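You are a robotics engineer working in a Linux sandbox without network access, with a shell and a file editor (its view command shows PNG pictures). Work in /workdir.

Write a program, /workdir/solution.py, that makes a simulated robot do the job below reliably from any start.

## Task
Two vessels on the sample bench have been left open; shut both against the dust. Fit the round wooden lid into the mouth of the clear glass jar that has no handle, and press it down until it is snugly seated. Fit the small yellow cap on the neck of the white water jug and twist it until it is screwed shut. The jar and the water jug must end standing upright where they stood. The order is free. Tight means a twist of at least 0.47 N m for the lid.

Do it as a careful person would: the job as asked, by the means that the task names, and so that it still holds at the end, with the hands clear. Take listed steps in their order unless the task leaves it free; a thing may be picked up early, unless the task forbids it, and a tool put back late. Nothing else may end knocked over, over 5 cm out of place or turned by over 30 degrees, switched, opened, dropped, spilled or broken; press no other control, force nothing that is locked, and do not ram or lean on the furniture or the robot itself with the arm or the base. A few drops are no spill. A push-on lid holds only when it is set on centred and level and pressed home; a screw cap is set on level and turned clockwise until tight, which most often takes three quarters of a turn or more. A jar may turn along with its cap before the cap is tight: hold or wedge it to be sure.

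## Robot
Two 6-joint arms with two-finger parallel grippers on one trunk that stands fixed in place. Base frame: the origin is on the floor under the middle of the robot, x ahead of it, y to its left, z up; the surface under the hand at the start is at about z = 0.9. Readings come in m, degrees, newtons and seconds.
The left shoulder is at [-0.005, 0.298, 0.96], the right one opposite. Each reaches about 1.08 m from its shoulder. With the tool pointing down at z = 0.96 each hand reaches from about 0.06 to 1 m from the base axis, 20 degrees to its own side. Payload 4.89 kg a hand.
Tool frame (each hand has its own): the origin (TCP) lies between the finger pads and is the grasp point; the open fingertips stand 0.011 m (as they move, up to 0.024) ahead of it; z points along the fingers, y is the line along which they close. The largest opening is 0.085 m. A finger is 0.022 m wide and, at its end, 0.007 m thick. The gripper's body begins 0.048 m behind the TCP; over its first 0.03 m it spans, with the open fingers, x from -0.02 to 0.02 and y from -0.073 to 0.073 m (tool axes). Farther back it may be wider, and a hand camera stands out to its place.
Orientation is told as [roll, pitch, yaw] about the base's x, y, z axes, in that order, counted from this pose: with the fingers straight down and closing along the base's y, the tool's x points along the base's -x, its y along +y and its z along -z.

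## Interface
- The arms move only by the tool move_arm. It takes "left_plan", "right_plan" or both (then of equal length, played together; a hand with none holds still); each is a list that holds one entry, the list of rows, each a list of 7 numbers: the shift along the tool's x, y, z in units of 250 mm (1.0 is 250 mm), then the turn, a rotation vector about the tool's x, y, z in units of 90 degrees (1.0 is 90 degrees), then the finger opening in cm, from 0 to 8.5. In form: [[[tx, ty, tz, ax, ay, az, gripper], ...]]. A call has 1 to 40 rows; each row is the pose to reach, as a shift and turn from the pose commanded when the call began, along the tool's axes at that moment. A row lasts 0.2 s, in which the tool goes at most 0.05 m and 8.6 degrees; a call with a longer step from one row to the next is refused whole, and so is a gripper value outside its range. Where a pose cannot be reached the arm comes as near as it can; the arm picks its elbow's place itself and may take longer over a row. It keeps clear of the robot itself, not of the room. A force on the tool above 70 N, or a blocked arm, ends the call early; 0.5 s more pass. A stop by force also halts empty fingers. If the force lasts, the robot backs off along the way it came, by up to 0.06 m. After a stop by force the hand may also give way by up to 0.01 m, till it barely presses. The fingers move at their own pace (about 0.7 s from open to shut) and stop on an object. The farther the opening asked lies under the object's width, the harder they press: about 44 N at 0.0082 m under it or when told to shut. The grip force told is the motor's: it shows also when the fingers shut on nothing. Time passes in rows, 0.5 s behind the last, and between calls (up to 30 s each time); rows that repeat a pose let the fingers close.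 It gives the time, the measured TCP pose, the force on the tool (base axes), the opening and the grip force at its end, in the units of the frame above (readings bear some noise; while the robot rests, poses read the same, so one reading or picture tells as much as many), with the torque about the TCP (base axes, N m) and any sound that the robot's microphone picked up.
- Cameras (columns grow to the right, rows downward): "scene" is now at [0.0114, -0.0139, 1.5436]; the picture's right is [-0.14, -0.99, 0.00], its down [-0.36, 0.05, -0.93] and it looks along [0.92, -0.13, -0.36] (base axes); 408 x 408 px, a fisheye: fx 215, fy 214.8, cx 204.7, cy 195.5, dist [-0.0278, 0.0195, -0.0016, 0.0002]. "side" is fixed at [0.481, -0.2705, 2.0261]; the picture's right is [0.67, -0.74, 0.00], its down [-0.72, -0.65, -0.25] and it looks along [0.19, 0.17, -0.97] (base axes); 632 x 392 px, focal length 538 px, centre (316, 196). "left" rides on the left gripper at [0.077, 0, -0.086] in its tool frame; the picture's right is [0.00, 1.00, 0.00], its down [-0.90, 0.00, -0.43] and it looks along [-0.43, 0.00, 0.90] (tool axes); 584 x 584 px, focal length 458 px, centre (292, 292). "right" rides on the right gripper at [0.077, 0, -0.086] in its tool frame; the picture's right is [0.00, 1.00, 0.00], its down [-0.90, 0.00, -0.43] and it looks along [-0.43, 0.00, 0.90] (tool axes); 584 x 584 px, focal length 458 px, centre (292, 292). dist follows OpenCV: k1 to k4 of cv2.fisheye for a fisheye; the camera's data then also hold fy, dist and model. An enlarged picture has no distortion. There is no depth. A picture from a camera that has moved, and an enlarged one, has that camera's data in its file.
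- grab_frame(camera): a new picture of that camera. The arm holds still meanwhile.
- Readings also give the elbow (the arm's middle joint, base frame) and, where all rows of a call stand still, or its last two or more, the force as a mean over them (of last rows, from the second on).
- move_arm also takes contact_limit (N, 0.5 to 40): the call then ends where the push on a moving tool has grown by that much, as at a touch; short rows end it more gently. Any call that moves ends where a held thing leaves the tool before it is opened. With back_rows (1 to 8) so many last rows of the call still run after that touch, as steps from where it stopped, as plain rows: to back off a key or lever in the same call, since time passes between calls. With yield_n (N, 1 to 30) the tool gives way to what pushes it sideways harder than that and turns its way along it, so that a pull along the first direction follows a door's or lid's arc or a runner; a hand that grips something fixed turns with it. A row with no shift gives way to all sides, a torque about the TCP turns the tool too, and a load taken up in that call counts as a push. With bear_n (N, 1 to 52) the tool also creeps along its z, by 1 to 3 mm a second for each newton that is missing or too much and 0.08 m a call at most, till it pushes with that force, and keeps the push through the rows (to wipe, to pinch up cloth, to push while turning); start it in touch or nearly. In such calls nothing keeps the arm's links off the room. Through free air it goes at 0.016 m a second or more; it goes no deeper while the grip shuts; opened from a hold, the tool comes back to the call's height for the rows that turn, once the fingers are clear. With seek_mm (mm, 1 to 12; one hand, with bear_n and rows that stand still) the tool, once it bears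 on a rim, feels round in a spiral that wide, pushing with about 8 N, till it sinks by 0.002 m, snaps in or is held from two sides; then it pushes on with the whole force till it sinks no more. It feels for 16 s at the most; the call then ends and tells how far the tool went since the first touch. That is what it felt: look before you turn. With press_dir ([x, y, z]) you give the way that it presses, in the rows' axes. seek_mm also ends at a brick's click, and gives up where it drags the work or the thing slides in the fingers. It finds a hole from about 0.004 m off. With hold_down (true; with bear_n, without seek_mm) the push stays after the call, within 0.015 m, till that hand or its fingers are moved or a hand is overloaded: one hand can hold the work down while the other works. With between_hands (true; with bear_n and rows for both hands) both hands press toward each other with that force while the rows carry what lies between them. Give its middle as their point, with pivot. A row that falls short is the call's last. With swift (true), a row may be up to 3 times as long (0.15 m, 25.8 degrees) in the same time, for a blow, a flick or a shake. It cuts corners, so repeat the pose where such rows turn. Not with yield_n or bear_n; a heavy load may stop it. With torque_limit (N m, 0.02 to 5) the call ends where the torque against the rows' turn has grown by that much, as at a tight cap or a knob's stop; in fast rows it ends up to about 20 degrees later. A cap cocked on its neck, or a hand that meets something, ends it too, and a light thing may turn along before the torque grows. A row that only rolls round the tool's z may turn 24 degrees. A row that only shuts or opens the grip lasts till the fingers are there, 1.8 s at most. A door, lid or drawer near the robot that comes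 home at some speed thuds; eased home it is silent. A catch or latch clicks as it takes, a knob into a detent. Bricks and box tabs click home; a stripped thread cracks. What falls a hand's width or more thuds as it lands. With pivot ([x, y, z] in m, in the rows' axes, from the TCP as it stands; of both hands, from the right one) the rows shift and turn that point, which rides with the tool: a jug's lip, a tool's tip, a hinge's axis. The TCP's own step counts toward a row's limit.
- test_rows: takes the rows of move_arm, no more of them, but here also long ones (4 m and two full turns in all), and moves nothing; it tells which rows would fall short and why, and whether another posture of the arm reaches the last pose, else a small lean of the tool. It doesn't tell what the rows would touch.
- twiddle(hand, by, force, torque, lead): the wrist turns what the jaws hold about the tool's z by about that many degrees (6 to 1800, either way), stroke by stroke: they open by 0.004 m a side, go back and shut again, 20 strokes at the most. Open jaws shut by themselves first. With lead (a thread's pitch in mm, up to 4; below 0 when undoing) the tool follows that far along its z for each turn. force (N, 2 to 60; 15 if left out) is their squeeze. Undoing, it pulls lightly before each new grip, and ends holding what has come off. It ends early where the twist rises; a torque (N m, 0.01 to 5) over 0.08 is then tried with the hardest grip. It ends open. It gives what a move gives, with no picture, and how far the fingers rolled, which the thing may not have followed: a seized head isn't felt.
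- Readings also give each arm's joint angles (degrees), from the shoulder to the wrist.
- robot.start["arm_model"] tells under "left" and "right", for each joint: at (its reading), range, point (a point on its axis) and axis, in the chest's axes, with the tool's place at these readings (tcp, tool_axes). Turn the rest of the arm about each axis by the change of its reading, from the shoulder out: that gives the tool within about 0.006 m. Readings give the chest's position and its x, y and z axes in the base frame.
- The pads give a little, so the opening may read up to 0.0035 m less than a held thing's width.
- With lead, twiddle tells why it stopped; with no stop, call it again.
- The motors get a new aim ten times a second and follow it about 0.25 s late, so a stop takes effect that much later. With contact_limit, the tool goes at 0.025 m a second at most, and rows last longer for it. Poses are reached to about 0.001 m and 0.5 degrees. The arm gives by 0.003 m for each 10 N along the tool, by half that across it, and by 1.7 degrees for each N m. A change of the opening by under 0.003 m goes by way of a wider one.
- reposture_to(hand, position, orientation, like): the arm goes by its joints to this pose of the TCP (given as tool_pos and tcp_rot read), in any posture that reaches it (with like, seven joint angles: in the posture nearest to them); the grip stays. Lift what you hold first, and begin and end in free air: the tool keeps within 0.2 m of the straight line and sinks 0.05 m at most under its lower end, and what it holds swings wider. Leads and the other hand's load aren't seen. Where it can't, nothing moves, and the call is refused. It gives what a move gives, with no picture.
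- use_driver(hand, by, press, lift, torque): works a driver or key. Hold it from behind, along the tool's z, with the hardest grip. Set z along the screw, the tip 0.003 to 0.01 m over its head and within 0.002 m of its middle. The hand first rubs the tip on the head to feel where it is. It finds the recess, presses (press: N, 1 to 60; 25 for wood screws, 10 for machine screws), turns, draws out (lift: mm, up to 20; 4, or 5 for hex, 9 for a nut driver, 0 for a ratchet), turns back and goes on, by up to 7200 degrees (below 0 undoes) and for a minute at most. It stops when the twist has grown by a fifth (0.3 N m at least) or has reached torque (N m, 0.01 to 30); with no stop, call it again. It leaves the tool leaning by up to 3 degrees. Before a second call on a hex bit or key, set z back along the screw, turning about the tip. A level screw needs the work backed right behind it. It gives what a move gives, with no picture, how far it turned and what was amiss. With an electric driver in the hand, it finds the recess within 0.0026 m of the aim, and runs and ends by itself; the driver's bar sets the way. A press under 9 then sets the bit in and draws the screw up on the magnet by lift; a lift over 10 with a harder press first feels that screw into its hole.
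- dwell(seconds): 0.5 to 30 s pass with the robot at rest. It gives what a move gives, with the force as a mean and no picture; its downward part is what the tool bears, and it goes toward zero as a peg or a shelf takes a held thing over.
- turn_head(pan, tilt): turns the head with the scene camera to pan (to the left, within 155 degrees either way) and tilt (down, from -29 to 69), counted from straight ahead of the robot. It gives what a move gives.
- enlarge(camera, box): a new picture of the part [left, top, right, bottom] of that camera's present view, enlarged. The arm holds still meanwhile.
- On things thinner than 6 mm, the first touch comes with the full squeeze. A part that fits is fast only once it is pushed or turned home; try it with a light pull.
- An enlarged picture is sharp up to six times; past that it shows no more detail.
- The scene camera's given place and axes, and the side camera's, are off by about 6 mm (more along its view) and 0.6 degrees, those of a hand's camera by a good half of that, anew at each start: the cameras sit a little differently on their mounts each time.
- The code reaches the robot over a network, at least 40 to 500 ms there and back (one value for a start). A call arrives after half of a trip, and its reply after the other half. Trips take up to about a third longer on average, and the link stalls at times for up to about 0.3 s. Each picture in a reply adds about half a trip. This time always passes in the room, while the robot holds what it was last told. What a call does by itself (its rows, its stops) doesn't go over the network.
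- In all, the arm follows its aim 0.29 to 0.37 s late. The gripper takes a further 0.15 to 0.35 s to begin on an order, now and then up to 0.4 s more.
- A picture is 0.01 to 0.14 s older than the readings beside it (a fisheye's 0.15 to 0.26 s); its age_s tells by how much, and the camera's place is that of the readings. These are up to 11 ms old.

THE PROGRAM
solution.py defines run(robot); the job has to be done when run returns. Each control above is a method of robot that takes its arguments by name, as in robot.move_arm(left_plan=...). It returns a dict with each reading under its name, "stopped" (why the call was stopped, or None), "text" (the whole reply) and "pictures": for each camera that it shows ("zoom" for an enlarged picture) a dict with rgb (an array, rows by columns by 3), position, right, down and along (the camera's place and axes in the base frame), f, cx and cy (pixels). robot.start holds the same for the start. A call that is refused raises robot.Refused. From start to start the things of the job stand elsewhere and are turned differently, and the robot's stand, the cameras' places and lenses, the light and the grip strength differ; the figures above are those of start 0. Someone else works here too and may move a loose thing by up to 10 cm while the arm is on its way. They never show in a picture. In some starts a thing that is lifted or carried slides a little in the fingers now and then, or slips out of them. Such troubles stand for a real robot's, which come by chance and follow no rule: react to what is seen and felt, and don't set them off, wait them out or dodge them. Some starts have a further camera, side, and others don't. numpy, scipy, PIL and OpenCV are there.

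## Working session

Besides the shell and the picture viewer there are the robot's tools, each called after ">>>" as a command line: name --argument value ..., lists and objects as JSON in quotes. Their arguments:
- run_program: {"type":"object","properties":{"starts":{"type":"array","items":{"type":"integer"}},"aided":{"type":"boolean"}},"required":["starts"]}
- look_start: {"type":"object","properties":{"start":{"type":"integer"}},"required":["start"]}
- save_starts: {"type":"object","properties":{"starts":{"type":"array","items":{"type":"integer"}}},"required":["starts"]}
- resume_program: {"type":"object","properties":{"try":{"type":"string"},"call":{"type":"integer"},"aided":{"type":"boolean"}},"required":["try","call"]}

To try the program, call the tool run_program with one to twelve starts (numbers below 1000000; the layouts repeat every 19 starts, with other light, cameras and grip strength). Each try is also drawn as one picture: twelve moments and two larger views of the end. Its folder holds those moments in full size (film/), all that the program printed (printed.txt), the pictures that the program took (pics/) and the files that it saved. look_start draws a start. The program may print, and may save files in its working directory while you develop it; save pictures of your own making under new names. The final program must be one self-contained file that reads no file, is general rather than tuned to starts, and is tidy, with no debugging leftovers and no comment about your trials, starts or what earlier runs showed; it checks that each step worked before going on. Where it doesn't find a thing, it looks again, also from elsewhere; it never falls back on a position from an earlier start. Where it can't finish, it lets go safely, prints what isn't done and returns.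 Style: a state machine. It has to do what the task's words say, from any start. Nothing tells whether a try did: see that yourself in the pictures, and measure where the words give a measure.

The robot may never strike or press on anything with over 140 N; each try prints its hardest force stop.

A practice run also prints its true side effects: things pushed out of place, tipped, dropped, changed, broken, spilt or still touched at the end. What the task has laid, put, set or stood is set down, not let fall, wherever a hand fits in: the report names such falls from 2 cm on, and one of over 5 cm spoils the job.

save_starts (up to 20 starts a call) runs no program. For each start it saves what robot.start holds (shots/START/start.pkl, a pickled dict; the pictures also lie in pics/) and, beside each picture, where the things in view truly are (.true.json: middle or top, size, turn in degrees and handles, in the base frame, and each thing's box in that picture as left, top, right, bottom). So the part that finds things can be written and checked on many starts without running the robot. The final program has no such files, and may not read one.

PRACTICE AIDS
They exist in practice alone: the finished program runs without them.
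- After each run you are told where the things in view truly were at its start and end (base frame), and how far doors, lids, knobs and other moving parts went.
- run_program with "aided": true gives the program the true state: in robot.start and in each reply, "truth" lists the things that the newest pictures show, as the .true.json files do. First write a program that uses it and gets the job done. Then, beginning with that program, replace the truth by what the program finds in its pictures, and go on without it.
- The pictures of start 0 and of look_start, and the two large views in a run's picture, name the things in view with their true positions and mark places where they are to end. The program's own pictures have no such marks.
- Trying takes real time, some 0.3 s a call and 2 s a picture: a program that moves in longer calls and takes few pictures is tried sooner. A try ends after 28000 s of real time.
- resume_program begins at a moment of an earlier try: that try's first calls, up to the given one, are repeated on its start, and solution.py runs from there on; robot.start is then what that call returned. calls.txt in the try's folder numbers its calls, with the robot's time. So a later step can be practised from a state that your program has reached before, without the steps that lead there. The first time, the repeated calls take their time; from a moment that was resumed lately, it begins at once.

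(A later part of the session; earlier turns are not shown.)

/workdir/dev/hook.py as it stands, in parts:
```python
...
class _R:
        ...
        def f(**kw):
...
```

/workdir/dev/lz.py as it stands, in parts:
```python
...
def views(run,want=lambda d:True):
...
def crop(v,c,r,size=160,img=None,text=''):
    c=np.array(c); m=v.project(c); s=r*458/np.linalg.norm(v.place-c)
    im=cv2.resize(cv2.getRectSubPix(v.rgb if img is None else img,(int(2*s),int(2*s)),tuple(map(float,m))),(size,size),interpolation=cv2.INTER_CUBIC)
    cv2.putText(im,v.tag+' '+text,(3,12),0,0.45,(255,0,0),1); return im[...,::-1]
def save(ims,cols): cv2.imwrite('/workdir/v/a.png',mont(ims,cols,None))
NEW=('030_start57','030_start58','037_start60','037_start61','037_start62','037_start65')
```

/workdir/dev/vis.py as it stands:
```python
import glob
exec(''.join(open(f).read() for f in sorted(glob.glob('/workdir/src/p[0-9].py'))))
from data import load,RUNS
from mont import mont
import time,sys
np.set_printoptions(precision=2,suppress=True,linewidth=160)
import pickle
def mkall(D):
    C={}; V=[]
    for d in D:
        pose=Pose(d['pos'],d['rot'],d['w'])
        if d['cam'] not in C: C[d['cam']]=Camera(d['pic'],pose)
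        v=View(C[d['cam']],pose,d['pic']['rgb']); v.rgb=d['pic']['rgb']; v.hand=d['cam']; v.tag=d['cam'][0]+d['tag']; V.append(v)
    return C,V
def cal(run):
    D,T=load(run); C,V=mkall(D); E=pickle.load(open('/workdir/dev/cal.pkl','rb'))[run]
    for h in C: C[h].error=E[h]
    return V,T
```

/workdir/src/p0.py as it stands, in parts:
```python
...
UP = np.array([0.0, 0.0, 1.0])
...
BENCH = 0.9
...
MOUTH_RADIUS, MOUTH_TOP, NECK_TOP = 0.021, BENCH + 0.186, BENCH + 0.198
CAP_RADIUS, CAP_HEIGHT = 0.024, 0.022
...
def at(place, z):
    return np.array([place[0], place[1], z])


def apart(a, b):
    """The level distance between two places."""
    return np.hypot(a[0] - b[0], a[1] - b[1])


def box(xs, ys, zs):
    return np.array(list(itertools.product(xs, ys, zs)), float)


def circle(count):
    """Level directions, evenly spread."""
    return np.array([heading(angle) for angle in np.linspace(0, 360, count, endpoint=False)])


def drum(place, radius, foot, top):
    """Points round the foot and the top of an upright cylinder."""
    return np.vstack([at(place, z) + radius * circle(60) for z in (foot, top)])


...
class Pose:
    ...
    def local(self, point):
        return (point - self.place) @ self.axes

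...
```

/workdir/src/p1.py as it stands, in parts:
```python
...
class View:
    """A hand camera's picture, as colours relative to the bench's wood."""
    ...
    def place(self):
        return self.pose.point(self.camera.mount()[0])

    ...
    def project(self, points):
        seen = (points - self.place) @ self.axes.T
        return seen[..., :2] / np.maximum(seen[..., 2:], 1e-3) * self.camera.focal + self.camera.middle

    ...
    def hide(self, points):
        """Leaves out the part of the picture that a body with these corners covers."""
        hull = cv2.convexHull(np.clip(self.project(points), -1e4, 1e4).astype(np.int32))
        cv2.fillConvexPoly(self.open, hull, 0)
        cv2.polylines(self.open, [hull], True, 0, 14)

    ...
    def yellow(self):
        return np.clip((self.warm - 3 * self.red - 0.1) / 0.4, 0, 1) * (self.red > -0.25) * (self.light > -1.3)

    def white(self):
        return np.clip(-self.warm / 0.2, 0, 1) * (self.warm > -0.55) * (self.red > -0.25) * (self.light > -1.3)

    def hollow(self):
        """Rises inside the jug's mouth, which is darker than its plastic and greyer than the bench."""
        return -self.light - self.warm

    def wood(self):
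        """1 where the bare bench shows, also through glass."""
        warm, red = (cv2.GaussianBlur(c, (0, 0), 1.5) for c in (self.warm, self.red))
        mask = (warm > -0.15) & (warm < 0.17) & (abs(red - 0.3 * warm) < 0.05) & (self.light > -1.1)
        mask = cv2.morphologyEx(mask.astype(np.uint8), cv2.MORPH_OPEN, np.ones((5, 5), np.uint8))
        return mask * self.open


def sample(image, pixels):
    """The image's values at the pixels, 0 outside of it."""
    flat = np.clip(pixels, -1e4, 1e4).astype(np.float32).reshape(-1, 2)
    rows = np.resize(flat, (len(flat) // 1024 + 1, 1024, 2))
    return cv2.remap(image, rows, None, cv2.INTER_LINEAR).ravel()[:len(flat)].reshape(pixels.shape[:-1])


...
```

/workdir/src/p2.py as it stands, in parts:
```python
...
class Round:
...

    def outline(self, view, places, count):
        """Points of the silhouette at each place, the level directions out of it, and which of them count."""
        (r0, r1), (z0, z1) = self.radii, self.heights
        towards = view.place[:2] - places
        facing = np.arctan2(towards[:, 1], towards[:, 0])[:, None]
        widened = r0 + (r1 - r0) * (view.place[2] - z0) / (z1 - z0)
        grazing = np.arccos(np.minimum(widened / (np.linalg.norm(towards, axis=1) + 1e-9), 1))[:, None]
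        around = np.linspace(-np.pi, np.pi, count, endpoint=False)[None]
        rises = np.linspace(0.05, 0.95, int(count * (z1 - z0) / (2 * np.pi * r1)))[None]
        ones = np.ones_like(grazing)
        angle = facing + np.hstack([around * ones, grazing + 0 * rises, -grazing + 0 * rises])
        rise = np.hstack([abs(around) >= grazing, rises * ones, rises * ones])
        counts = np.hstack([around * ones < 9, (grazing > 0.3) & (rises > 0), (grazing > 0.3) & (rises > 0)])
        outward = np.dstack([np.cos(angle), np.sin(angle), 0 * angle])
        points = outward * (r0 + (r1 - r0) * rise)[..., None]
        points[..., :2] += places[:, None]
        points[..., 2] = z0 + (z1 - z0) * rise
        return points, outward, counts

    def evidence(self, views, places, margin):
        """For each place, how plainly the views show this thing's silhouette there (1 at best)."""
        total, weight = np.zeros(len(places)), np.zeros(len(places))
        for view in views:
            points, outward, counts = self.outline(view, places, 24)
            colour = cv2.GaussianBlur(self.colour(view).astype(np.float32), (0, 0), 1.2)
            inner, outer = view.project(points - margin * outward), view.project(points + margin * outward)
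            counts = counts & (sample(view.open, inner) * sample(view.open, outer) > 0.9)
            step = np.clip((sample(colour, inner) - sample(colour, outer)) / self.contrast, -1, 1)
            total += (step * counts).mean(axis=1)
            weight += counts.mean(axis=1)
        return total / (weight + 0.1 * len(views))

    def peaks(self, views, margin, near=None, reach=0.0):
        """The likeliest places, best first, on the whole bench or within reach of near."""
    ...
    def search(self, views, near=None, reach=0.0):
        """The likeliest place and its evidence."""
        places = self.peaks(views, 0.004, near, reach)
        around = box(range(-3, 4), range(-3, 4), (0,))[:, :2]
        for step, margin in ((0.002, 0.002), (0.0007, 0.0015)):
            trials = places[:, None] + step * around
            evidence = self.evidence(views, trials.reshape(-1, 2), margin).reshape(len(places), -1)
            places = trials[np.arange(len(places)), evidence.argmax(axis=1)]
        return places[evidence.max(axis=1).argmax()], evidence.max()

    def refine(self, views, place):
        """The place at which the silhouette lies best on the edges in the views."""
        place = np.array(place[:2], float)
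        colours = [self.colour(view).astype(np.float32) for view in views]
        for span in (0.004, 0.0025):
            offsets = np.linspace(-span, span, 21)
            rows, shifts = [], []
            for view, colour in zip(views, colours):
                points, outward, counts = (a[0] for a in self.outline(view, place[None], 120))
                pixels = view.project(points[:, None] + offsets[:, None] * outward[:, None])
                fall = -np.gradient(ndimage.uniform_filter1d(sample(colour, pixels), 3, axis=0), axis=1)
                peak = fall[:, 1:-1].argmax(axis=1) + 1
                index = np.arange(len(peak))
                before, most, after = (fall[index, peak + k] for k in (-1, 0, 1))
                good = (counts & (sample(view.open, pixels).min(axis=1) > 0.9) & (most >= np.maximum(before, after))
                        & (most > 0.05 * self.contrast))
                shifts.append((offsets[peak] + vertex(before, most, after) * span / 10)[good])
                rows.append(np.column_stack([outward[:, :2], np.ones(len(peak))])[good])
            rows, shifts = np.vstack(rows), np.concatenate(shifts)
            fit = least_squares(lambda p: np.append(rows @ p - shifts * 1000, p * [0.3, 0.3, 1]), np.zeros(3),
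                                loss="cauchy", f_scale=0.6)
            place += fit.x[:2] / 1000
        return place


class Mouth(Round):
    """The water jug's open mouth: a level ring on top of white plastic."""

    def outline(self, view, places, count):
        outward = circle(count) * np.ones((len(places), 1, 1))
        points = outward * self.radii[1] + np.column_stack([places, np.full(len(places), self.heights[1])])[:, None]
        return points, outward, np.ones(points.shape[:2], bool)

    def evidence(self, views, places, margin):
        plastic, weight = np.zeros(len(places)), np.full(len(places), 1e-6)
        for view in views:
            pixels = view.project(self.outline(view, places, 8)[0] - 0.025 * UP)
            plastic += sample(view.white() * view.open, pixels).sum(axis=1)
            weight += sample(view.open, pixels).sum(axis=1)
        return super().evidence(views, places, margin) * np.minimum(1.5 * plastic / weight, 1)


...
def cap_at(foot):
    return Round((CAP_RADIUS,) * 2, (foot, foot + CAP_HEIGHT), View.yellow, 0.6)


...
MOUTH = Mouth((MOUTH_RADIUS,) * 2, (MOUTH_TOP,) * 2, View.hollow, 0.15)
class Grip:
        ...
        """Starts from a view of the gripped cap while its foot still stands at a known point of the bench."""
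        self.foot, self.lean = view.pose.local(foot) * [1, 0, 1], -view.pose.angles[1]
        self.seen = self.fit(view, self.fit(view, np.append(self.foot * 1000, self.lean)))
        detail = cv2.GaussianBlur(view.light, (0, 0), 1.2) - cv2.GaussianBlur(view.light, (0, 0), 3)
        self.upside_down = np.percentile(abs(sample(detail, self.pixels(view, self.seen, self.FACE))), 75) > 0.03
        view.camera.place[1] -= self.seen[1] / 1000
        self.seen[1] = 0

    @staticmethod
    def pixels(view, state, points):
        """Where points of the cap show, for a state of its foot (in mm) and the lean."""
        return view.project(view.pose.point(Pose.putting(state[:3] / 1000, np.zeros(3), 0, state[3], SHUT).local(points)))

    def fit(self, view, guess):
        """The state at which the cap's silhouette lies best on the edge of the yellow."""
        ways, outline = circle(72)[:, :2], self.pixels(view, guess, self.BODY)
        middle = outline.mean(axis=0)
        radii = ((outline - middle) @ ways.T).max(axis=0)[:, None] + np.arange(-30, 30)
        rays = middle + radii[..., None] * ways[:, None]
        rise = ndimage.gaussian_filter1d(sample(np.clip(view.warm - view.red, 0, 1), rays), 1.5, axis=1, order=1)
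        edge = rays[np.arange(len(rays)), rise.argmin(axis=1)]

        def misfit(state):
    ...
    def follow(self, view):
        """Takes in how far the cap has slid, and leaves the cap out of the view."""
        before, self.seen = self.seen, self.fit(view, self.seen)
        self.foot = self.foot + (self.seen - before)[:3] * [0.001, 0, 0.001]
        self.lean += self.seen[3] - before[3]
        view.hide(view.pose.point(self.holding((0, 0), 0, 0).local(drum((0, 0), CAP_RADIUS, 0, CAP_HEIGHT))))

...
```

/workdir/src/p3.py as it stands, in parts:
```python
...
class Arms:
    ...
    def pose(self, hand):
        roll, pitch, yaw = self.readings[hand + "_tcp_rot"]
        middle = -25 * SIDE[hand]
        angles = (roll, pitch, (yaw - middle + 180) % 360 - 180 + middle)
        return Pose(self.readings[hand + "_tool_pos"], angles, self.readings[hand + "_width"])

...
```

View /workdir/v/a.png

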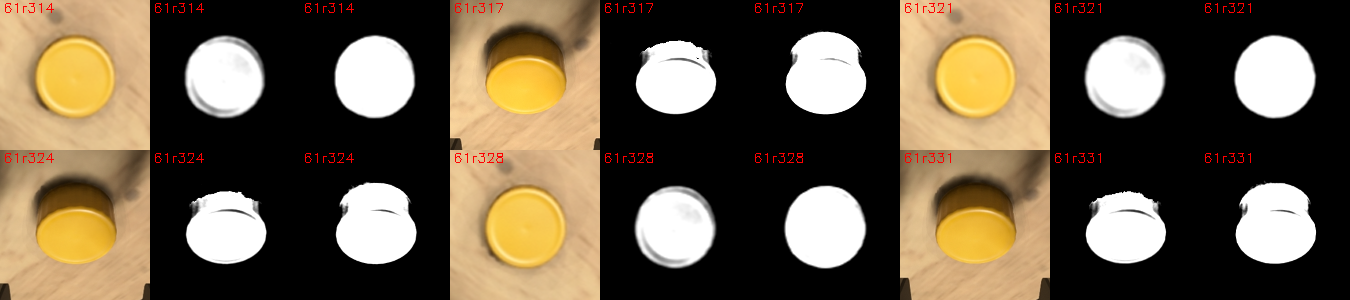

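```bash
cd /workdir/dev; cat > h2.py <<'E'
from lz import *
ims=[]; M=[]
for run in NEW:
    k=0
    for v in views(run,lambda d:d['state'] in('hover_cap',) and 'jug' in d['T'] and int(d['tag'])<420):
        c=at(v.T['jug']['centre'],MOUTH_TOP)
        if np.linalg.norm(v.place-c)>0.22 or apart(v.pose.place,c)>0.06: continue
        k+=1
        if k<=(6 if run[-2:] in('60','61') else 3): ims.append(crop(v,c,0.05,170,text='%.0f'%((v.pose.place[2]-NECK_TOP)*1000)))
save(ims,8)
E
python3 h2.py
```

```text
(no output)
```

View /workdir/v/a.png

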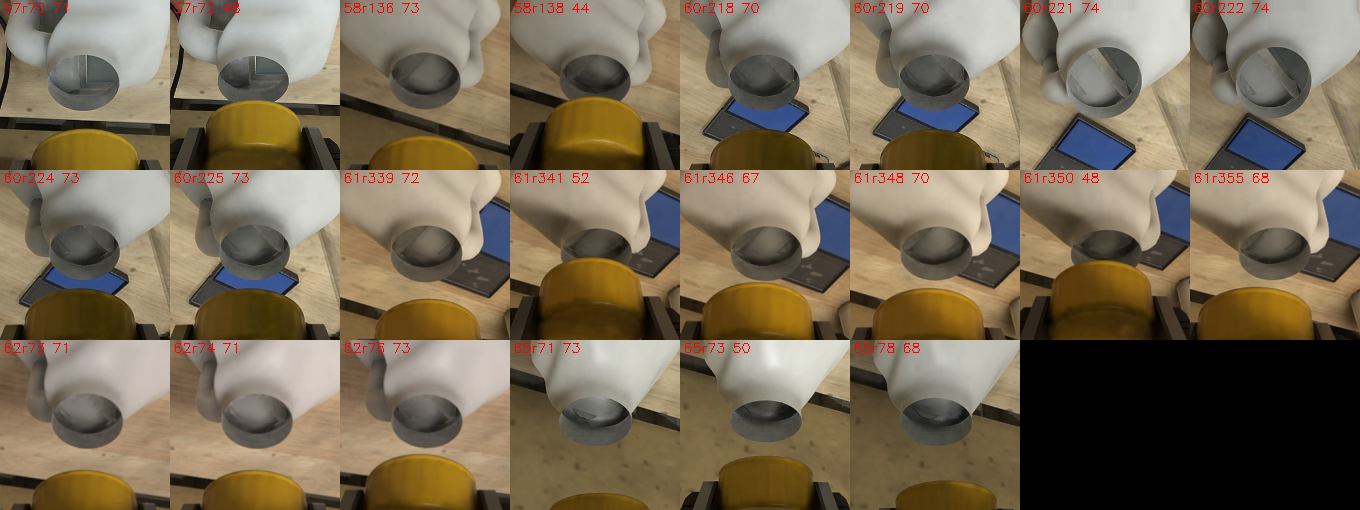

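```bash
cd /workdir; python3 - <<'E'
import re
p=open('src/p1.py').read()
p=p.replace("""np.clip((self.warm - 3 * self.red - 0.1) / 0.4, 0, 1) * (self.red > -0.25) * (self.light > -1.3)""","""np.clip((self.warm - 3 * self.red - 0.11) / 0.28, 0, 1) * (self.red > -0.25) * (self.light > -2)""")
p=p.replace('''        """Rises inside the jug's mouth, which is darker than its plastic and greyer than the bench."""''','''        """Changes at the rim of the jug's mouth, which is darker than its plastic and greyer than the bench."""''')
open('src/p1.py','w').write(p)
p=open('src/p2.py').read()
p=p.replace("""    def outline(self, view, places, count):
        \"\"\"Points of the silhouette""","""    @staticmethod
    def telling(fall):
        \"\"\"How much a fall of the colour, from inside to outside, speaks for an edge.\"\"\"
        return fall

    def outline(self, view, places, count):
        \"\"\"Points of the silhouette""")
p=p.replace("step = np.clip((sample(colour, inner) - sample(colour, outer)) / self.contrast, -1, 1)","step = np.clip(self.telling(sample(colour, inner) - sample(colour, outer)) / self.contrast, -1, 1)")
p=p.replace("return total / (weight + 0.1 * len(views))","return total / np.maximum(weight + 0.1 * len(views), 0.8)")
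p=p.replace("fall = -np.gradient(ndimage.uniform_filter1d(sample(colour, pixels), 3, axis=0), axis=1)","fall = self.telling(-np.gradient(ndimage.uniform_filter1d(sample(colour, pixels), 3, axis=0), axis=1))")
p=p.replace('''    """The water jug's open mouth: a level ring on top of white plastic."""
''','''    """The water jug's open mouth: a level ring on top of white plastic, grey inside, with anything behind it."""

    telling = staticmethod(abs)
''')
p=p.replace("""            pixels = view.project(self.outline(view, places, 8)[0] - 0.025 * UP)
            plastic += sample(view.white() * view.open, pixels).sum(axis=1)
            weight += sample(view.open, pixels).sum(axis=1)
        return super().evidence(views, places, margin) * np.minimum(1.5 * plastic / weight, 1)""","""            rim, outward, _ = self.outline(view, places, 8)
            pixels = view.project(np.hstack([rim - 0.025 * UP, rim - 0.004 * outward]))
            plastic += sample(view.white() * view.open, pixels).sum(axis=1)
            weight += sample(view.open, pixels).sum(axis=1)
        return super().evidence(views, places, margin) * np.minimum(1.2 * plastic / weight, 1) ** 2""")
open('src/p2.py','w').write(p)
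E
cd dev; cat > h3.py <<'E'
from lz import *
def second(shape,V,near,best):
    P=shape.peaks(V,0.004,near,0.13); around=box(range(-3,4),range(-3,4),(0,))[:,:2]
    for step,margin in ((0.002,0.002),(0.0007,0.0015)):
        t=P[:,None]+step*around; e=shape.evidence(V,t.reshape(-1,2),margin).reshape(len(P),-1); P=t[np.arange(len(P)),e.argmax(1)]
    e=e.max(1); far=np.linalg.norm(P-best,axis=1)>0.006
    return e[far].max() if far.any() else 0
def test(shape,V,true,tag):
    pl,e=shape.search(V,true,0.13); r=shape.refine(V,pl)
    return '%s %.2f/%.2f(%.1f,%.1f)'%(tag,e,second(shape,V,true,true),*((r-true)*1000))
if __name__=='__main__':
  for run in sys.argv[1:] or NEW:
    out=[]; pair=[]
    for v in views(run,lambda d:d['state'] in('hover_cap','find_things') and 'jug' in d['T'] and int(d['tag'])<420):
        c=at(v.T['jug']['centre'],MOUTH_TOP)
        if v.state=='find_things':
            if 'cap' in v.L and v.L['cap']['centre'][2]>1: continue
            pair.append(v)
            if len(pair)==2:
                if len(out)<2: out.append(test(MOUTH,pair,c[:2],'P'+v.tag))
                pair=[]
            continue
        if np.linalg.norm(v.place-c)>0.22 or apart(v.pose.place,c)>0.06 or v.pose.place[2]<NECK_TOP+0.06 or len(out)>7: continue
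        cc=np.array(v.L['cap']['centre']); v.hide(drum(cc,CAP_RADIUS,cc[2]-0.011,cc[2]+0.011))
        out.append(test(MOUTH,[v],c[:2],v.tag))
    print(' '.join(out))
E
python3 h3.py; grep -h "follow" ../runs/03[07]*/log.txt | head -40 | cut -c1-100
```

```text
P57r14 0.87/0.43(0.1,-0.5) 57r70 0.88/0.55(0.4,-0.9)
P58r14 0.91/0.39(-0.7,-0.1) P58r89 0.90/0.39(-0.6,-0.2) 58r136 0.91/0.38(-1.0,-0.5)
P60r14 0.76/0.45(0.2,-0.3) P60r31 0.00/0.00(-134.1,-38.1) 60r218 0.89/0.51(0.5,-0.4) 60r219 0.89/0.44(0.5,-0.4) 60r221 0.81/0.50(-3.4,-4.6) 60r222 0.84/0.50(-3.3,-4.9) 60r224 0.87/0.51(-0.0,-0.5) 60r225 0.87/0.50(-0.1,-0.5)
P61r14 0.87/0.38(0.4,1.0) P61r51 0.88/0.38(0.2,0.8) 61r339 0.91/0.47(0.7,1.3) 61r346 0.89/0.69(0.5,1.2) 61r348 0.90/0.64(0.5,1.1) 61r355 0.64/0.64(-8.7,-7.3) 61r357 0.91/0.44(0.5,0.4) 61r361 0.91/0.43(0.5,0.1)
P62r14 0.83/0.12(-0.6,0.4) 62r73 0.64/0.64(-12.7,-1.5) 62r74 0.61/0.61(-10.9,-4.6) 62r76 0.91/0.46(-1.4,0.8)
P65r14 0.67/0.14(0.7,0.3) 65r71 0.90/0.59(-0.7,0.1) 65r78 0.91/0.60(-0.7,0.5) 65r80 0.90/0.60(-0.9,0.5)
   follow [ 3.4783 -0.     27.9384] 21.9 err [ 0.1463  0.4365 -0.4814]
   follow [ 3.7982  0.     27.7457] 22.0 err [-0.1895  0.2404  0.6399]
   follow [ 3.6695  0.     27.8188] 22.0 err [-0.0905 -0.4532 -0.5921]
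   follow [ 4.3785 -0.     26.866 ] 20.0 err [ 0.1367  0.4653 -0.3288]
   follow [ 3.7216  0.     22.057 ] 14.9 err [-0.4596  0.2783  0.4933]
   follow [ 3.2871  0.     22.5506] 14.6 err [-0.6962 -0.1491 -0.2418]
   follow [ 4.5587 -0.     27.7405] 21.4 err [ 0.0847 -0.9598 -0.0495]
   follow [ 2.6164 -0.     30.055 ] 19.5 err [ 2.7048  1.3348 -1.4671]
   follow [ 2.8841  0.     29.7525] 19.8 err [ 2.4108  1.1289 -1.2819]
   follow [ 3.0018  0.     29.68  ] 19.9 err [ 2.5316  1.096  -1.3544]
   follow [ 2.6772  0.     30.0248] 19.5 err [ 2.8819  1.331  -1.5695]
   follow [ 2.9609  0.     29.4543] 19.9 err [ 1.8125  1.5297 -1.1655]
   follow [ 3.1363  0.     29.3226] 20.2 err [ 1.6416  1.4091 -1.0995]
   follow [ 3.2529  0.     29.4779] 20.1 err [ 1.3464  0.6652 -1.3755]
   follow [ 3.0223  0.     29.708 ] 19.9 err [ 1.5949  0.8261 -1.5113]
   follow [ 2.7275  0.     29.8529] 19.6 err [ 1.8549  1.2332 -1.2586]
   follow [ 4.6546 -0.     26.1817] 22.6 err [-1.0017  0.4529  0.4811]
   follow [ 2.9293 -0.     28.0966] 20.7 err [ 0.7482  0.7976 -1.0506]
   follow [ 3.1644 -0.     27.8276] 21.0 err [ 0.4854  0.6137 -0.8931]
   follow [ 3.1042  0.     27.7795] 20.7 err [ 0.3784  0.8105 -0.3591]
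   follow [ 3.3052  0.     27.525 ] 20.9 err [ 0.1528  0.6471 -0.193 ]
   follow [ 2.8252  0.     27.9585] 20.3 err [ 1.0263  0.6635 -1.814 ]
   follow [ 2.8532  0.     27.8749] 20.2 err [ 0.9804  0.6313 -1.7459]
   follow [ 3.5058  0.     27.5635] 21.5 err [ 0.4945 -0.0322 -0.3677]
   follow [ 3.8626  0.     27.0769] 21.9 err [ 0.0713 -0.3049 -0.0352]
   follow [ 4.0129  0.     26.6438] 21.7 err [-0.0622 -0.4028 -0.1177]
   follow [ 4.7546  0.     25.6531] 22.3 err [-1.3856 -0.819   0.4981]
   follow [ 2.9247  0.     27.9248] 20.4 err [ 1.745   0.4869 -1.5734]
   follow [ 3.2814  0.     27.4468] 21.0 err [ 0.721   0.4621 -0.3686]
   follow [ 3.6242  0.     26.9782] 21.0 err [-0.1754  0.12   -0.4068]
   follow [ 3.5948  0.     27.0683] 21.0 err [ 0.4351 -0.1722 -0.2914]
   follow [ 3.2212  0.     27.6454] 20.7 err [ 0.9796  0.4819 -1.2393]
   follow [ 4.3095  0.     28.3745] 22.1 err [-0.149  -0.1436 -0.3111]
   follow [ 3.8847  0.     28.6533] 21.5 err [ 0.2277  0.2113 -0.4221]
   follow [ 4.1566  0.     28.1983] 21.7 err [-0.669  -0.5644  0.018 ]
   follow [ 4.2601  0.     28.0073] 21.7 err [-0.1956 -0.2538 -0.1751]
   follow [ 2.6605  0.     29.9469] 19.9 err [ 1.984   1.1414 -0.3523]
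   follow [ 3.1502  0.     29.4191] 20.3 err [ 0.4562  0.7646 -0.0396]
   follow [ 3.4589  0.     29.3347] 21.1 err [ 1.2595  0.1689 -0.3248]
   follow [ 4.0894  0.     28.4965] 22.0 err [ 0.5222 -0.3136  0.2442]
```

```bash
cd /workdir; python3 - <<'E'
p=open('src/p2.py').read()
p=p.replace("places = self.peaks(views, 0.004, near, reach)","places = self.peaks(views, 0.004 if near is None else 0.0024, near, reach)")
open('src/p2.py','w').write(p)
E
cd dev; sed -i 's/shape.peaks(V,0.004,near/shape.peaks(V,0.0024,near/' h3.py; time python3 h3.py; grep -E "^  #2(19|20|21|22|23) " ../runs/037_start60/log.txt | cut -c1-230
```

```text
P57r14 0.87/0.43(0.1,-0.5) 57r70 0.88/0.63(0.4,-0.8)
P58r14 0.91/0.40(-0.7,-0.1) P58r89 0.90/0.38(-0.6,-0.2) 58r136 0.91/0.56(-1.0,-0.5)
P60r14 0.75/0.58(0.2,-0.3) P60r31 0.00/0.00(-137.1,-24.1) 60r218 0.89/0.78(0.5,-0.4) 60r219 0.89/0.79(0.5,-0.4) 60r221 0.82/0.65(-3.4,-4.6) 60r222 0.83/0.52(-3.3,-4.9) 60r224 0.87/0.76(-0.0,-0.5) 60r225 0.87/0.70(-0.1,-0.5)
P61r14 0.87/0.38(0.4,1.0) P61r51 0.88/0.55(0.2,0.8) 61r339 0.91/0.59(0.7,1.3) 61r346 0.88/0.70(0.5,1.2) 61r348 0.90/0.65(0.5,1.1) 61r355 0.90/0.58(1.0,0.2) 61r357 0.91/0.67(0.5,0.4) 61r361 0.91/0.67(0.5,0.1)
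P62r14 0.83/0.31(-0.6,0.4) 62r73 0.86/0.66(-1.4,1.0) 62r74 0.85/0.66(-1.3,0.9) 62r76 0.91/0.69(-1.4,0.8)
P65r14 0.67/0.55(0.6,0.3) 65r71 0.90/0.66(-0.7,0.1) 65r78 0.91/0.60(-0.7,0.5) 65r80 0.90/0.59(-0.9,0.5)
  #219 look right jar [0.51, 0.047, 0.982] y90.0 t0 jug [0.521, -0.095, 0.999] y-17.0 t0 cap [0.522, -0.095, 1.152] y-115.0 t1 lid [0.53, 0.16, 0.913] y90.0 t0
  #220 t565 R [0.5555, -0.0878, 1.1716] [-0.3, -19.7, 34.1] F[-0.1, -0.3, -0.4] T[-0.02, -0.02, -0.05] w0.0472 g27.8 
  #221 look right jar [0.51, 0.047, 0.982] y90.0 t0 jug [0.521, -0.095, 0.999] y-17.0 t0 cap [0.559, -0.085, 1.155] y-116.0 t2 lid [0.53, 0.16, 0.913] y90.0 t0
  #222 look right jar [0.51, 0.047, 0.982] y90.0 t0 jug [0.521, -0.095, 0.999] y-17.0 t0 cap [0.559, -0.085, 1.155] y-116.0 t2 lid [0.53, 0.16, 0.913] y90.0 t0
  #223 t567 R [0.5121, -0.1045, 1.1706] [0.0, -19.4, 35.2] F[0.1, -1.5, -0.4] T[0.01, 0.02, 0.0] w0.0472 g28.8 
real	0m6.435s
user	0m6.224s
sys	0m0.550s
```

```bash
cd /workdir/dev; cat > h4.py <<'E'
from h3 import *
def A(s): return s.white()*(0.6-s.light)
def B(s): return np.clip(-s.warm/0.25,0,1)*(s.warm>-0.62)*(s.light>-1.6)*(0.6-s.light)
class MS(Mouth): telling=staticmethod(lambda f:f)
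class MH(Mouth): telling=staticmethod(lambda f:np.maximum(f,-0.4*f))
S={'abs':MOUTH,'half':MH(MOUTH.radii,MOUTH.heights,View.hollow,0.15),'A':MS(MOUTH.radii,MOUTH.heights,A,0.15),'B':MS(MOUTH.radii,MOUTH.heights,B,0.15)}
R={k:[] for k in S}
def run1(V,true,tag):
    for k,s in S.items():
        pl,e=s.search(V,true,0.13); r=s.refine(V,pl); R[k].append((e,second(s,V,true,true),*((r-true)*1000),len(V)))
for run in sys.argv[1:] or NEW:
    pair=[]; n=0
    for v in views(run,lambda d:d['state'] in('hover_cap','find_things') and 'jug' in d['T'] and int(d['tag'])<420):
        c=at(v.T['jug']['centre'],MOUTH_TOP)
        if v.state=='find_things':
            if 'cap' in v.L and v.L['cap']['centre'][2]>1 or v.n>20: continue
            pair.append(v)
            if len(pair)==2: run1(pair,c[:2],v.tag); pair=[]
            continue
        if np.linalg.norm(v.place-c)>0.22 or apart(v.pose.place,c)>0.06 or v.pose.place[2]<NECK_TOP+0.06 or n>9: continue
        n+=1; cc=np.array(v.L['cap']['centre']); v.hide(drum(cc,CAP_RADIUS,cc[2]-0.011,cc[2]+0.011)); run1([v],c[:2],v.tag)
for k,r in R.items():
    r=np.array(r); e=np.hypot(r[:,2],r[:,3]); print(k,len(r),'ev',np.sort(r[:,0])[:4],'margin',np.sort(r[:,0]-r[:,1])[:5],'err',np.sort(e)[-5:],np.median(e))
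E
python3 h4.py
```

```text
abs 34 ev [0.67 0.75 0.8  0.8 ] margin [0.   0.   0.1  0.1  0.11] err [1.71 5.68 5.96 6.45 6.54] 1.0160467425036663
half 34 ev [0.62 0.74 0.76 0.76] margin [0.   0.   0.1  0.11 0.11] err [1.71 5.64 5.87 6.4  6.45] 1.0035118272823118
A 34 ev [0.6  0.6  0.7  0.71] margin [0.   0.   0.08 0.09 0.14] err [1.63 1.78 1.78 6.35 9.46] 0.7678256375787504
B 34 ev [0.66 0.67 0.71 0.71] margin [0.08 0.11 0.12 0.18 0.19] err [1.26 1.32 1.76 1.89 1.92] 0.796642105704817
```

```bash
cd /workdir; python3 - <<'E'
p=open('src/p1.py').read()
a=p.index("    def hollow(self):"); b=p.index("    def wood(self):")
p=p[:a]+'''    def hollow(self):
        """Rises inside the jug's mouth, which is grey like its plastic, but darker."""
        return np.clip(-self.warm / 0.25, 0, 1) * (self.warm > -0.62) * (self.light > -1.6) * (0.6 - self.light)

'''+p[b:]
open('src/p1.py','w').write(p)
p=open('src/p2.py').read()
a=p.index("    @staticmethod\n    def telling"); b=p.index("    def outline(self, view, places, count):\n        \"\"\"Points")
p=p[:a]+p[b:]
p=p.replace("self.telling(sample(colour, inner) - sample(colour, outer))","(sample(colour, inner) - sample(colour, outer))")
p=p.replace("self.telling(-np.gradient(ndimage.uniform_filter1d(sample(colour, pixels), 3, axis=0), axis=1))","-np.gradient(ndimage.uniform_filter1d(sample(colour, pixels), 3, axis=0), axis=1)")
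p=p.replace('''a level ring on top of white plastic, grey inside, with anything behind it."""

    telling = staticmethod(abs)
''','''a level ring on top of white plastic."""
''')
open('src/p2.py','w').write(p)
E
cd dev; cat > h5.py <<'E'
from lz import *
import copy
def mk(mode):
    class G(Grip):
        def fit(self, view, guess):
            ways, outline = circle(72)[:, :2], self.pixels(view, guess, self.BODY)
            middle = outline.mean(axis=0)
            radii = ((outline - middle) @ ways.T).max(axis=0)[:, None] + np.arange(-30, 30)
            rays = middle + radii[..., None] * ways[:, None]
            slope=lambda c,s=1.5: ndimage.gaussian_filter1d(sample(c.astype(np.float32), rays), s, axis=1, order=1)
            rise = slope(np.clip(view.warm - view.red, 0, 1)); idx=rise.argmin(axis=1)
            if mode:
                blue=np.exp(view.light-(2*view.warm-view.red)/3); green=np.exp(view.light+(view.warm-2*view.red)/3)
                near=abs(np.arange(60)-idx[:,None])<=5
                if mode==1: s=abs(slope(blue,1))
                if mode==2: s=np.hypot(slope(blue,1),slope(green,1))
                if mode==3: s=np.hypot(2*slope(blue,1),slope(green,1))
                if mode==4: s=-slope(view.warm-view.red)
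                idx=(s*near).argmax(axis=1)
            edge = rays[np.arange(len(rays)), idx]; self.edge=edge
            def misfit(state):
                outside = edge @ ways.T - (self.pixels(view, state, self.BODY) @ ways.T).max(axis=0)
                return np.append(outside.max(axis=1), (state - guess) / (3, 3, 3, 5))
            return least_squares(misfit, guess, loss="cauchy", f_scale=1.5).x
    return G
R={m:[] for m in (-1,0,1,2,3,4)}; ims=[]
for run in sys.argv[1:] or NEW:
    G={}; k=0
    for v in views(run,lambda d:d['state'] in('hover_cap','grasp_cap') and abs(d['w']-0.047)<0.003 and int(d['tag'])<420):
        if 'cap' not in v.T: continue
        c=np.array(v.T['cap']['centre']); y0=v.camera.place[1]
        if v.state=='grasp_cap':
            for m in R: v.camera.place[1]=y0; G[m]=mk(max(m,0))(v,c-0.011*UP)
            k=0; continue
        k+=1
        if k>8: continue
        for m,g in G.items():
            if m>=0: g.follow(v)
            R[m].append([*(v.pose.local(c-0.011*UP)-g.foot)*1000, g.lean+v.pose.angles[1],v.T['cap']['tilt'],int(run[-2:])])
        if k in(1,2,3) and len(ims)<16:
            im=v.rgb.copy()
            for p in G[0].edge: cv2.circle(im,tuple(np.int32(p+.5)),1,(255,0,0),-1)
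            for p in G[1].edge: cv2.circle(im,tuple(np.int32(p+.5)),1,(0,255,0),-1)
            ims.append(crop(v,c,0.038,330,im))
for m,r in R.items():
    r=np.array(r); print(m,len(r),'rms',np.sqrt((r[:,:3]**2).mean(0)),'worst',np.sort(np.linalg.norm(r[:,:3],axis=1))[-6:],'lean',np.sort(abs(abs(r[:,3])-r[:,4]))[-4:])
print(np.array(R[-1])[::3].round(1).tolist())
save(ims[::2],4)
E
python3 h5.py
```

```text
-1 65 rms [1.   0.3  1.69] worst [4.88 4.93 5.6  5.94 6.16 7.28] lean [2.2 2.6 6.1 7.5]
0 65 rms [1.46 0.3  1.78] worst [3.41 3.83 4.23 5.21 6.06 7.28] lean [2.28 2.5  2.59 2.65]
1 65 rms [0.69 0.3  0.96] worst [1.95 2.1  2.14 2.16 2.69 2.73] lean [3.8  3.82 3.88 4.17]
2 65 rms [0.65 0.3  0.84] worst [1.64 1.71 1.81 1.94 2.23 2.51] lean [3.09 3.19 3.47 3.53]
3 65 rms [0.58 0.3  0.78] worst [1.47 1.79 1.87 2.12 2.13 2.51] lean [3.15 3.28 3.45 3.48]
4 65 rms [1.01 0.3  1.29] worst [2.35 2.38 2.51 2.56 3.36 3.87] lean [1.89 2.21 2.24 2.53]
[[-0.2, -0.4, 0.1, 0.0, 0.0, 57.0], [0.2, -0.4, -1.7, 0.1, 2.0, 58.0], [-0.1, 0.7, 0.2, 0.0, 0.0, 60.0], [-0.2, 0.5, 0.2, 2.1, 2.0, 60.0], [-0.5, -0.2, 0.3, 2.4, 3.0, 60.0], [-0.1, -0.2, -0.1, -0.7, 1.0, 60.0], [0.1, -0.4, 0.4, 1.1, 1.0, 60.0], [0.1, 0.3, 0.3, 1.7, 2.0, 60.0], [-0.7, 0.1, 0.3, 0.9, 1.0, 60.0], [-0.1, -0.4, 0.8, 0.8, 1.0, 60.0], [0.3, 0.3, -0.2, 0.1, 0.0, 60.0], [0.6, -0.1, -0.0, 1.2, 1.0, 60.0], [-0.1, 0.1, -0.6, 0.4, 0.0, 60.0], [2.1, -0.2, -1.4, -1.6, 2.0, 61.0], [2.9, -0.4, -3.9, -2.0, 0.0, 61.0], [3.7, 0.0, -6.3, -6.1, 0.0, 61.0], [0.6, -0.0, -0.2, 0.4, 1.0, 61.0], [0.2, -0.1, 0.2, 1.3, 1.0, 61.0], [0.6, 0.1, 0.1, 0.1, 0.0, 62.0], [-0.5, -0.2, -0.3, 1.5, 1.0, 62.0], [-0.6, -0.2, 0.4, 0.4, 2.0, 65.0], [-0.7, -0.4, 1.0, 1.7, 3.0, 65.0]]
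```

View /workdir/v/a.png

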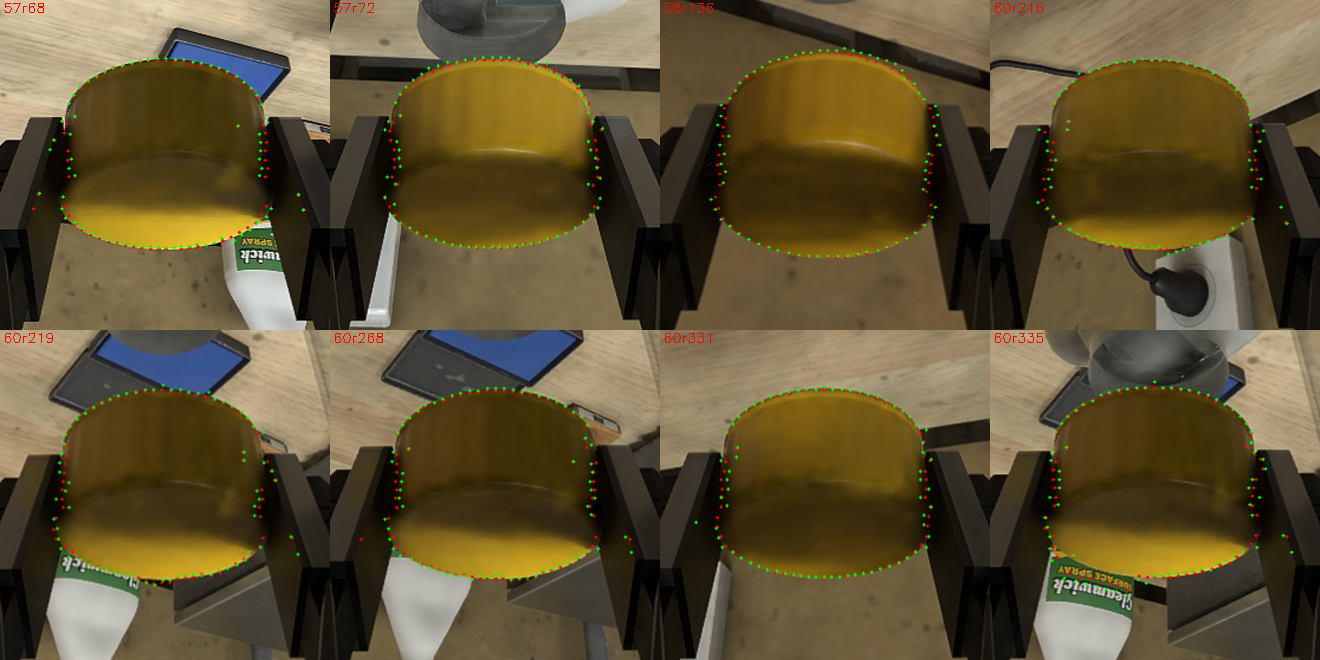

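```bash
cd /workdir/dev; python3 - <<'E'
p=open('h5.py').read()
p=p.replace("                if mode==4: s=-slope(view.warm-view.red)\n","""                if mode==4: s=abs(slope(np.exp(view.light),1))
                if mode==5: s=abs(slope(green+2*blue,1))
                if mode>=6: s=np.hypot(2*slope(blue,1),slope(green,1))
""")
p=p.replace("    return G\n","""        def follow(self,view):
            ch=self.fit(view,self.seen)-self.seen
            if mode<6 or abs(ch/((1.5,9,1.5,4) if mode==6 else (2,9,2,4))).max()>1:
                self.seen=self.seen+ch; self.foot=self.foot+ch[:3]*[0.001,0,0.001]; self.lean+=ch[3]
    return G
""")
p=p.replace("(-1,0,1,2,3,4)}","(0,1,3,4,5,6,7)}").replace("print(np.array(R[-1])[::3].round(1).tolist())\n","")
open('h5.py','w').write(p)
E
python3 h5.py
```

```text
0 65 rms [1.41 0.3  1.71] worst [3.54 3.82 4.02 4.19 5.63 6.06] lean [2.48 2.5  2.51 2.62]
1 65 rms [0.68 0.3  0.93] worst [1.94 1.96 2.01 2.34 2.64 2.72] lean [3.88 3.9  4.05 4.18]
3 65 rms [0.64 0.3  0.79] worst [1.78 1.9  2.12 2.18 2.2  2.38] lean [2.97 2.99 3.16 3.18]
4 65 rms [0.86 0.3  1.14] worst [2.21 2.28 2.3  2.63 3.35 4.87] lean [3.02 3.37 3.42 4.09]
5 65 rms [0.68 0.3  0.87] worst [1.73 1.78 2.1  2.42 2.54 2.74] lean [3.82 3.92 3.94 4.06]
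6 65 rms [0.52 0.3  0.72] worst [1.75 1.9  1.97 2.19 2.23 2.26] lean [3.27 3.42 3.52 3.52]
7 65 rms [0.5  0.3  0.65] worst [1.36 1.49 1.75 2.19 2.23 2.26] lean [2.96 3.16 3.16 3.27]
```

```bash
cd /workdir/dev; cat > h6.py <<'E'
from lz import *
ims=[]; out={0:[],180:[]}
def score(v,pl):
    rings=np.array([at(pl,BENCH+CAP_HEIGHT)+r*circle(36) for r in np.arange(0.015,0.0236,0.0005)])
    prof=np.median(sample(v.light+(v.warm+v.red)/3,v.project(rings)),axis=1)
    return prof
for run in sys.argv[1:] or NEW+('017_start0',):
    k=0
    for v in views(run,lambda d:d['state'] in('reach_for_cap','turn_cap_over')):
        if 'cap' not in v.T: continue
        c=np.array(v.T['cap']['centre']); t=v.T['cap']['tilt']
        pl,e=cap_at(BENCH).search([v],c,0.13); pl=cap_at(BENCH).refine([v],pl); p=score(v,pl)
        out.setdefault(t,[]).append('%s e%.2f d%.1f s%.2f'%(v.tag,e,apart(pl,c)*1000,p[-6:].max()-p[:-5].min()))
        k+=1
        if t or k<3: ims.append(crop(v,c,0.04,120,text=str(t)))
for k,o in out.items(): print(k,' | '.join(o))
save(ims,11)
E
python3 h6.py
```

```text
0 57r59 e0.90 d1.3 s0.01 | 58r67 e0.83 d0.6 s0.00 | 58r125 e0.85 d0.2 s0.00 | 60r143 e0.89 d0.4 s0.00 | 60r158 e0.82 d0.9 s0.02 | 60r207 e0.89 d0.2 s0.01 | 60r257 e0.90 d0.4 s0.00 | 60r322 e0.90 d0.5 s0.01 | 60r384 e0.90 d1.0 s0.01 | 60r440 e0.90 d0.9 s0.01 | 60r496 e0.90 d0.3 s0.01 | 61r314 e0.84 d0.7 s0.00 | 61r321 e0.88 d0.6 s0.00 | 61r328 e0.85 d0.7 s0.00 | 61r394 e0.83 d1.0 s0.00 | 61r510 e0.85 d0.8 s0.00 | 61r570 e0.83 d0.8 s0.00 | 61r657 e0.86 d0.6 s0.00 | 61r732 e0.85 d0.3 s0.00 | 62r62 e0.77 d0.5 s0.00 | 65r60 e0.89 d0.8 s0.00 | 0r59 e0.88 d1.0 s0.00
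180 58r92 e0.85 d1.5 s0.44 | 58r107 e0.86 d0.9 s0.37 | 60r189 e0.85 d1.6 s0.38 | 61r460 e0.88 d1.0 s0.29 | 61r474 e0.77 d1.8 s0.48 | 61r477 e0.87 d1.3 s0.33 | 61r492 e0.86 d1.5 s0.35 | 0r88 e0.91 d1.0 s0.41 | 0r130 e0.90 d1.8 s0.40 | 0r172 e0.87 d1.5 s0.41 | 0r214 e0.86 d1.3 s0.40
```

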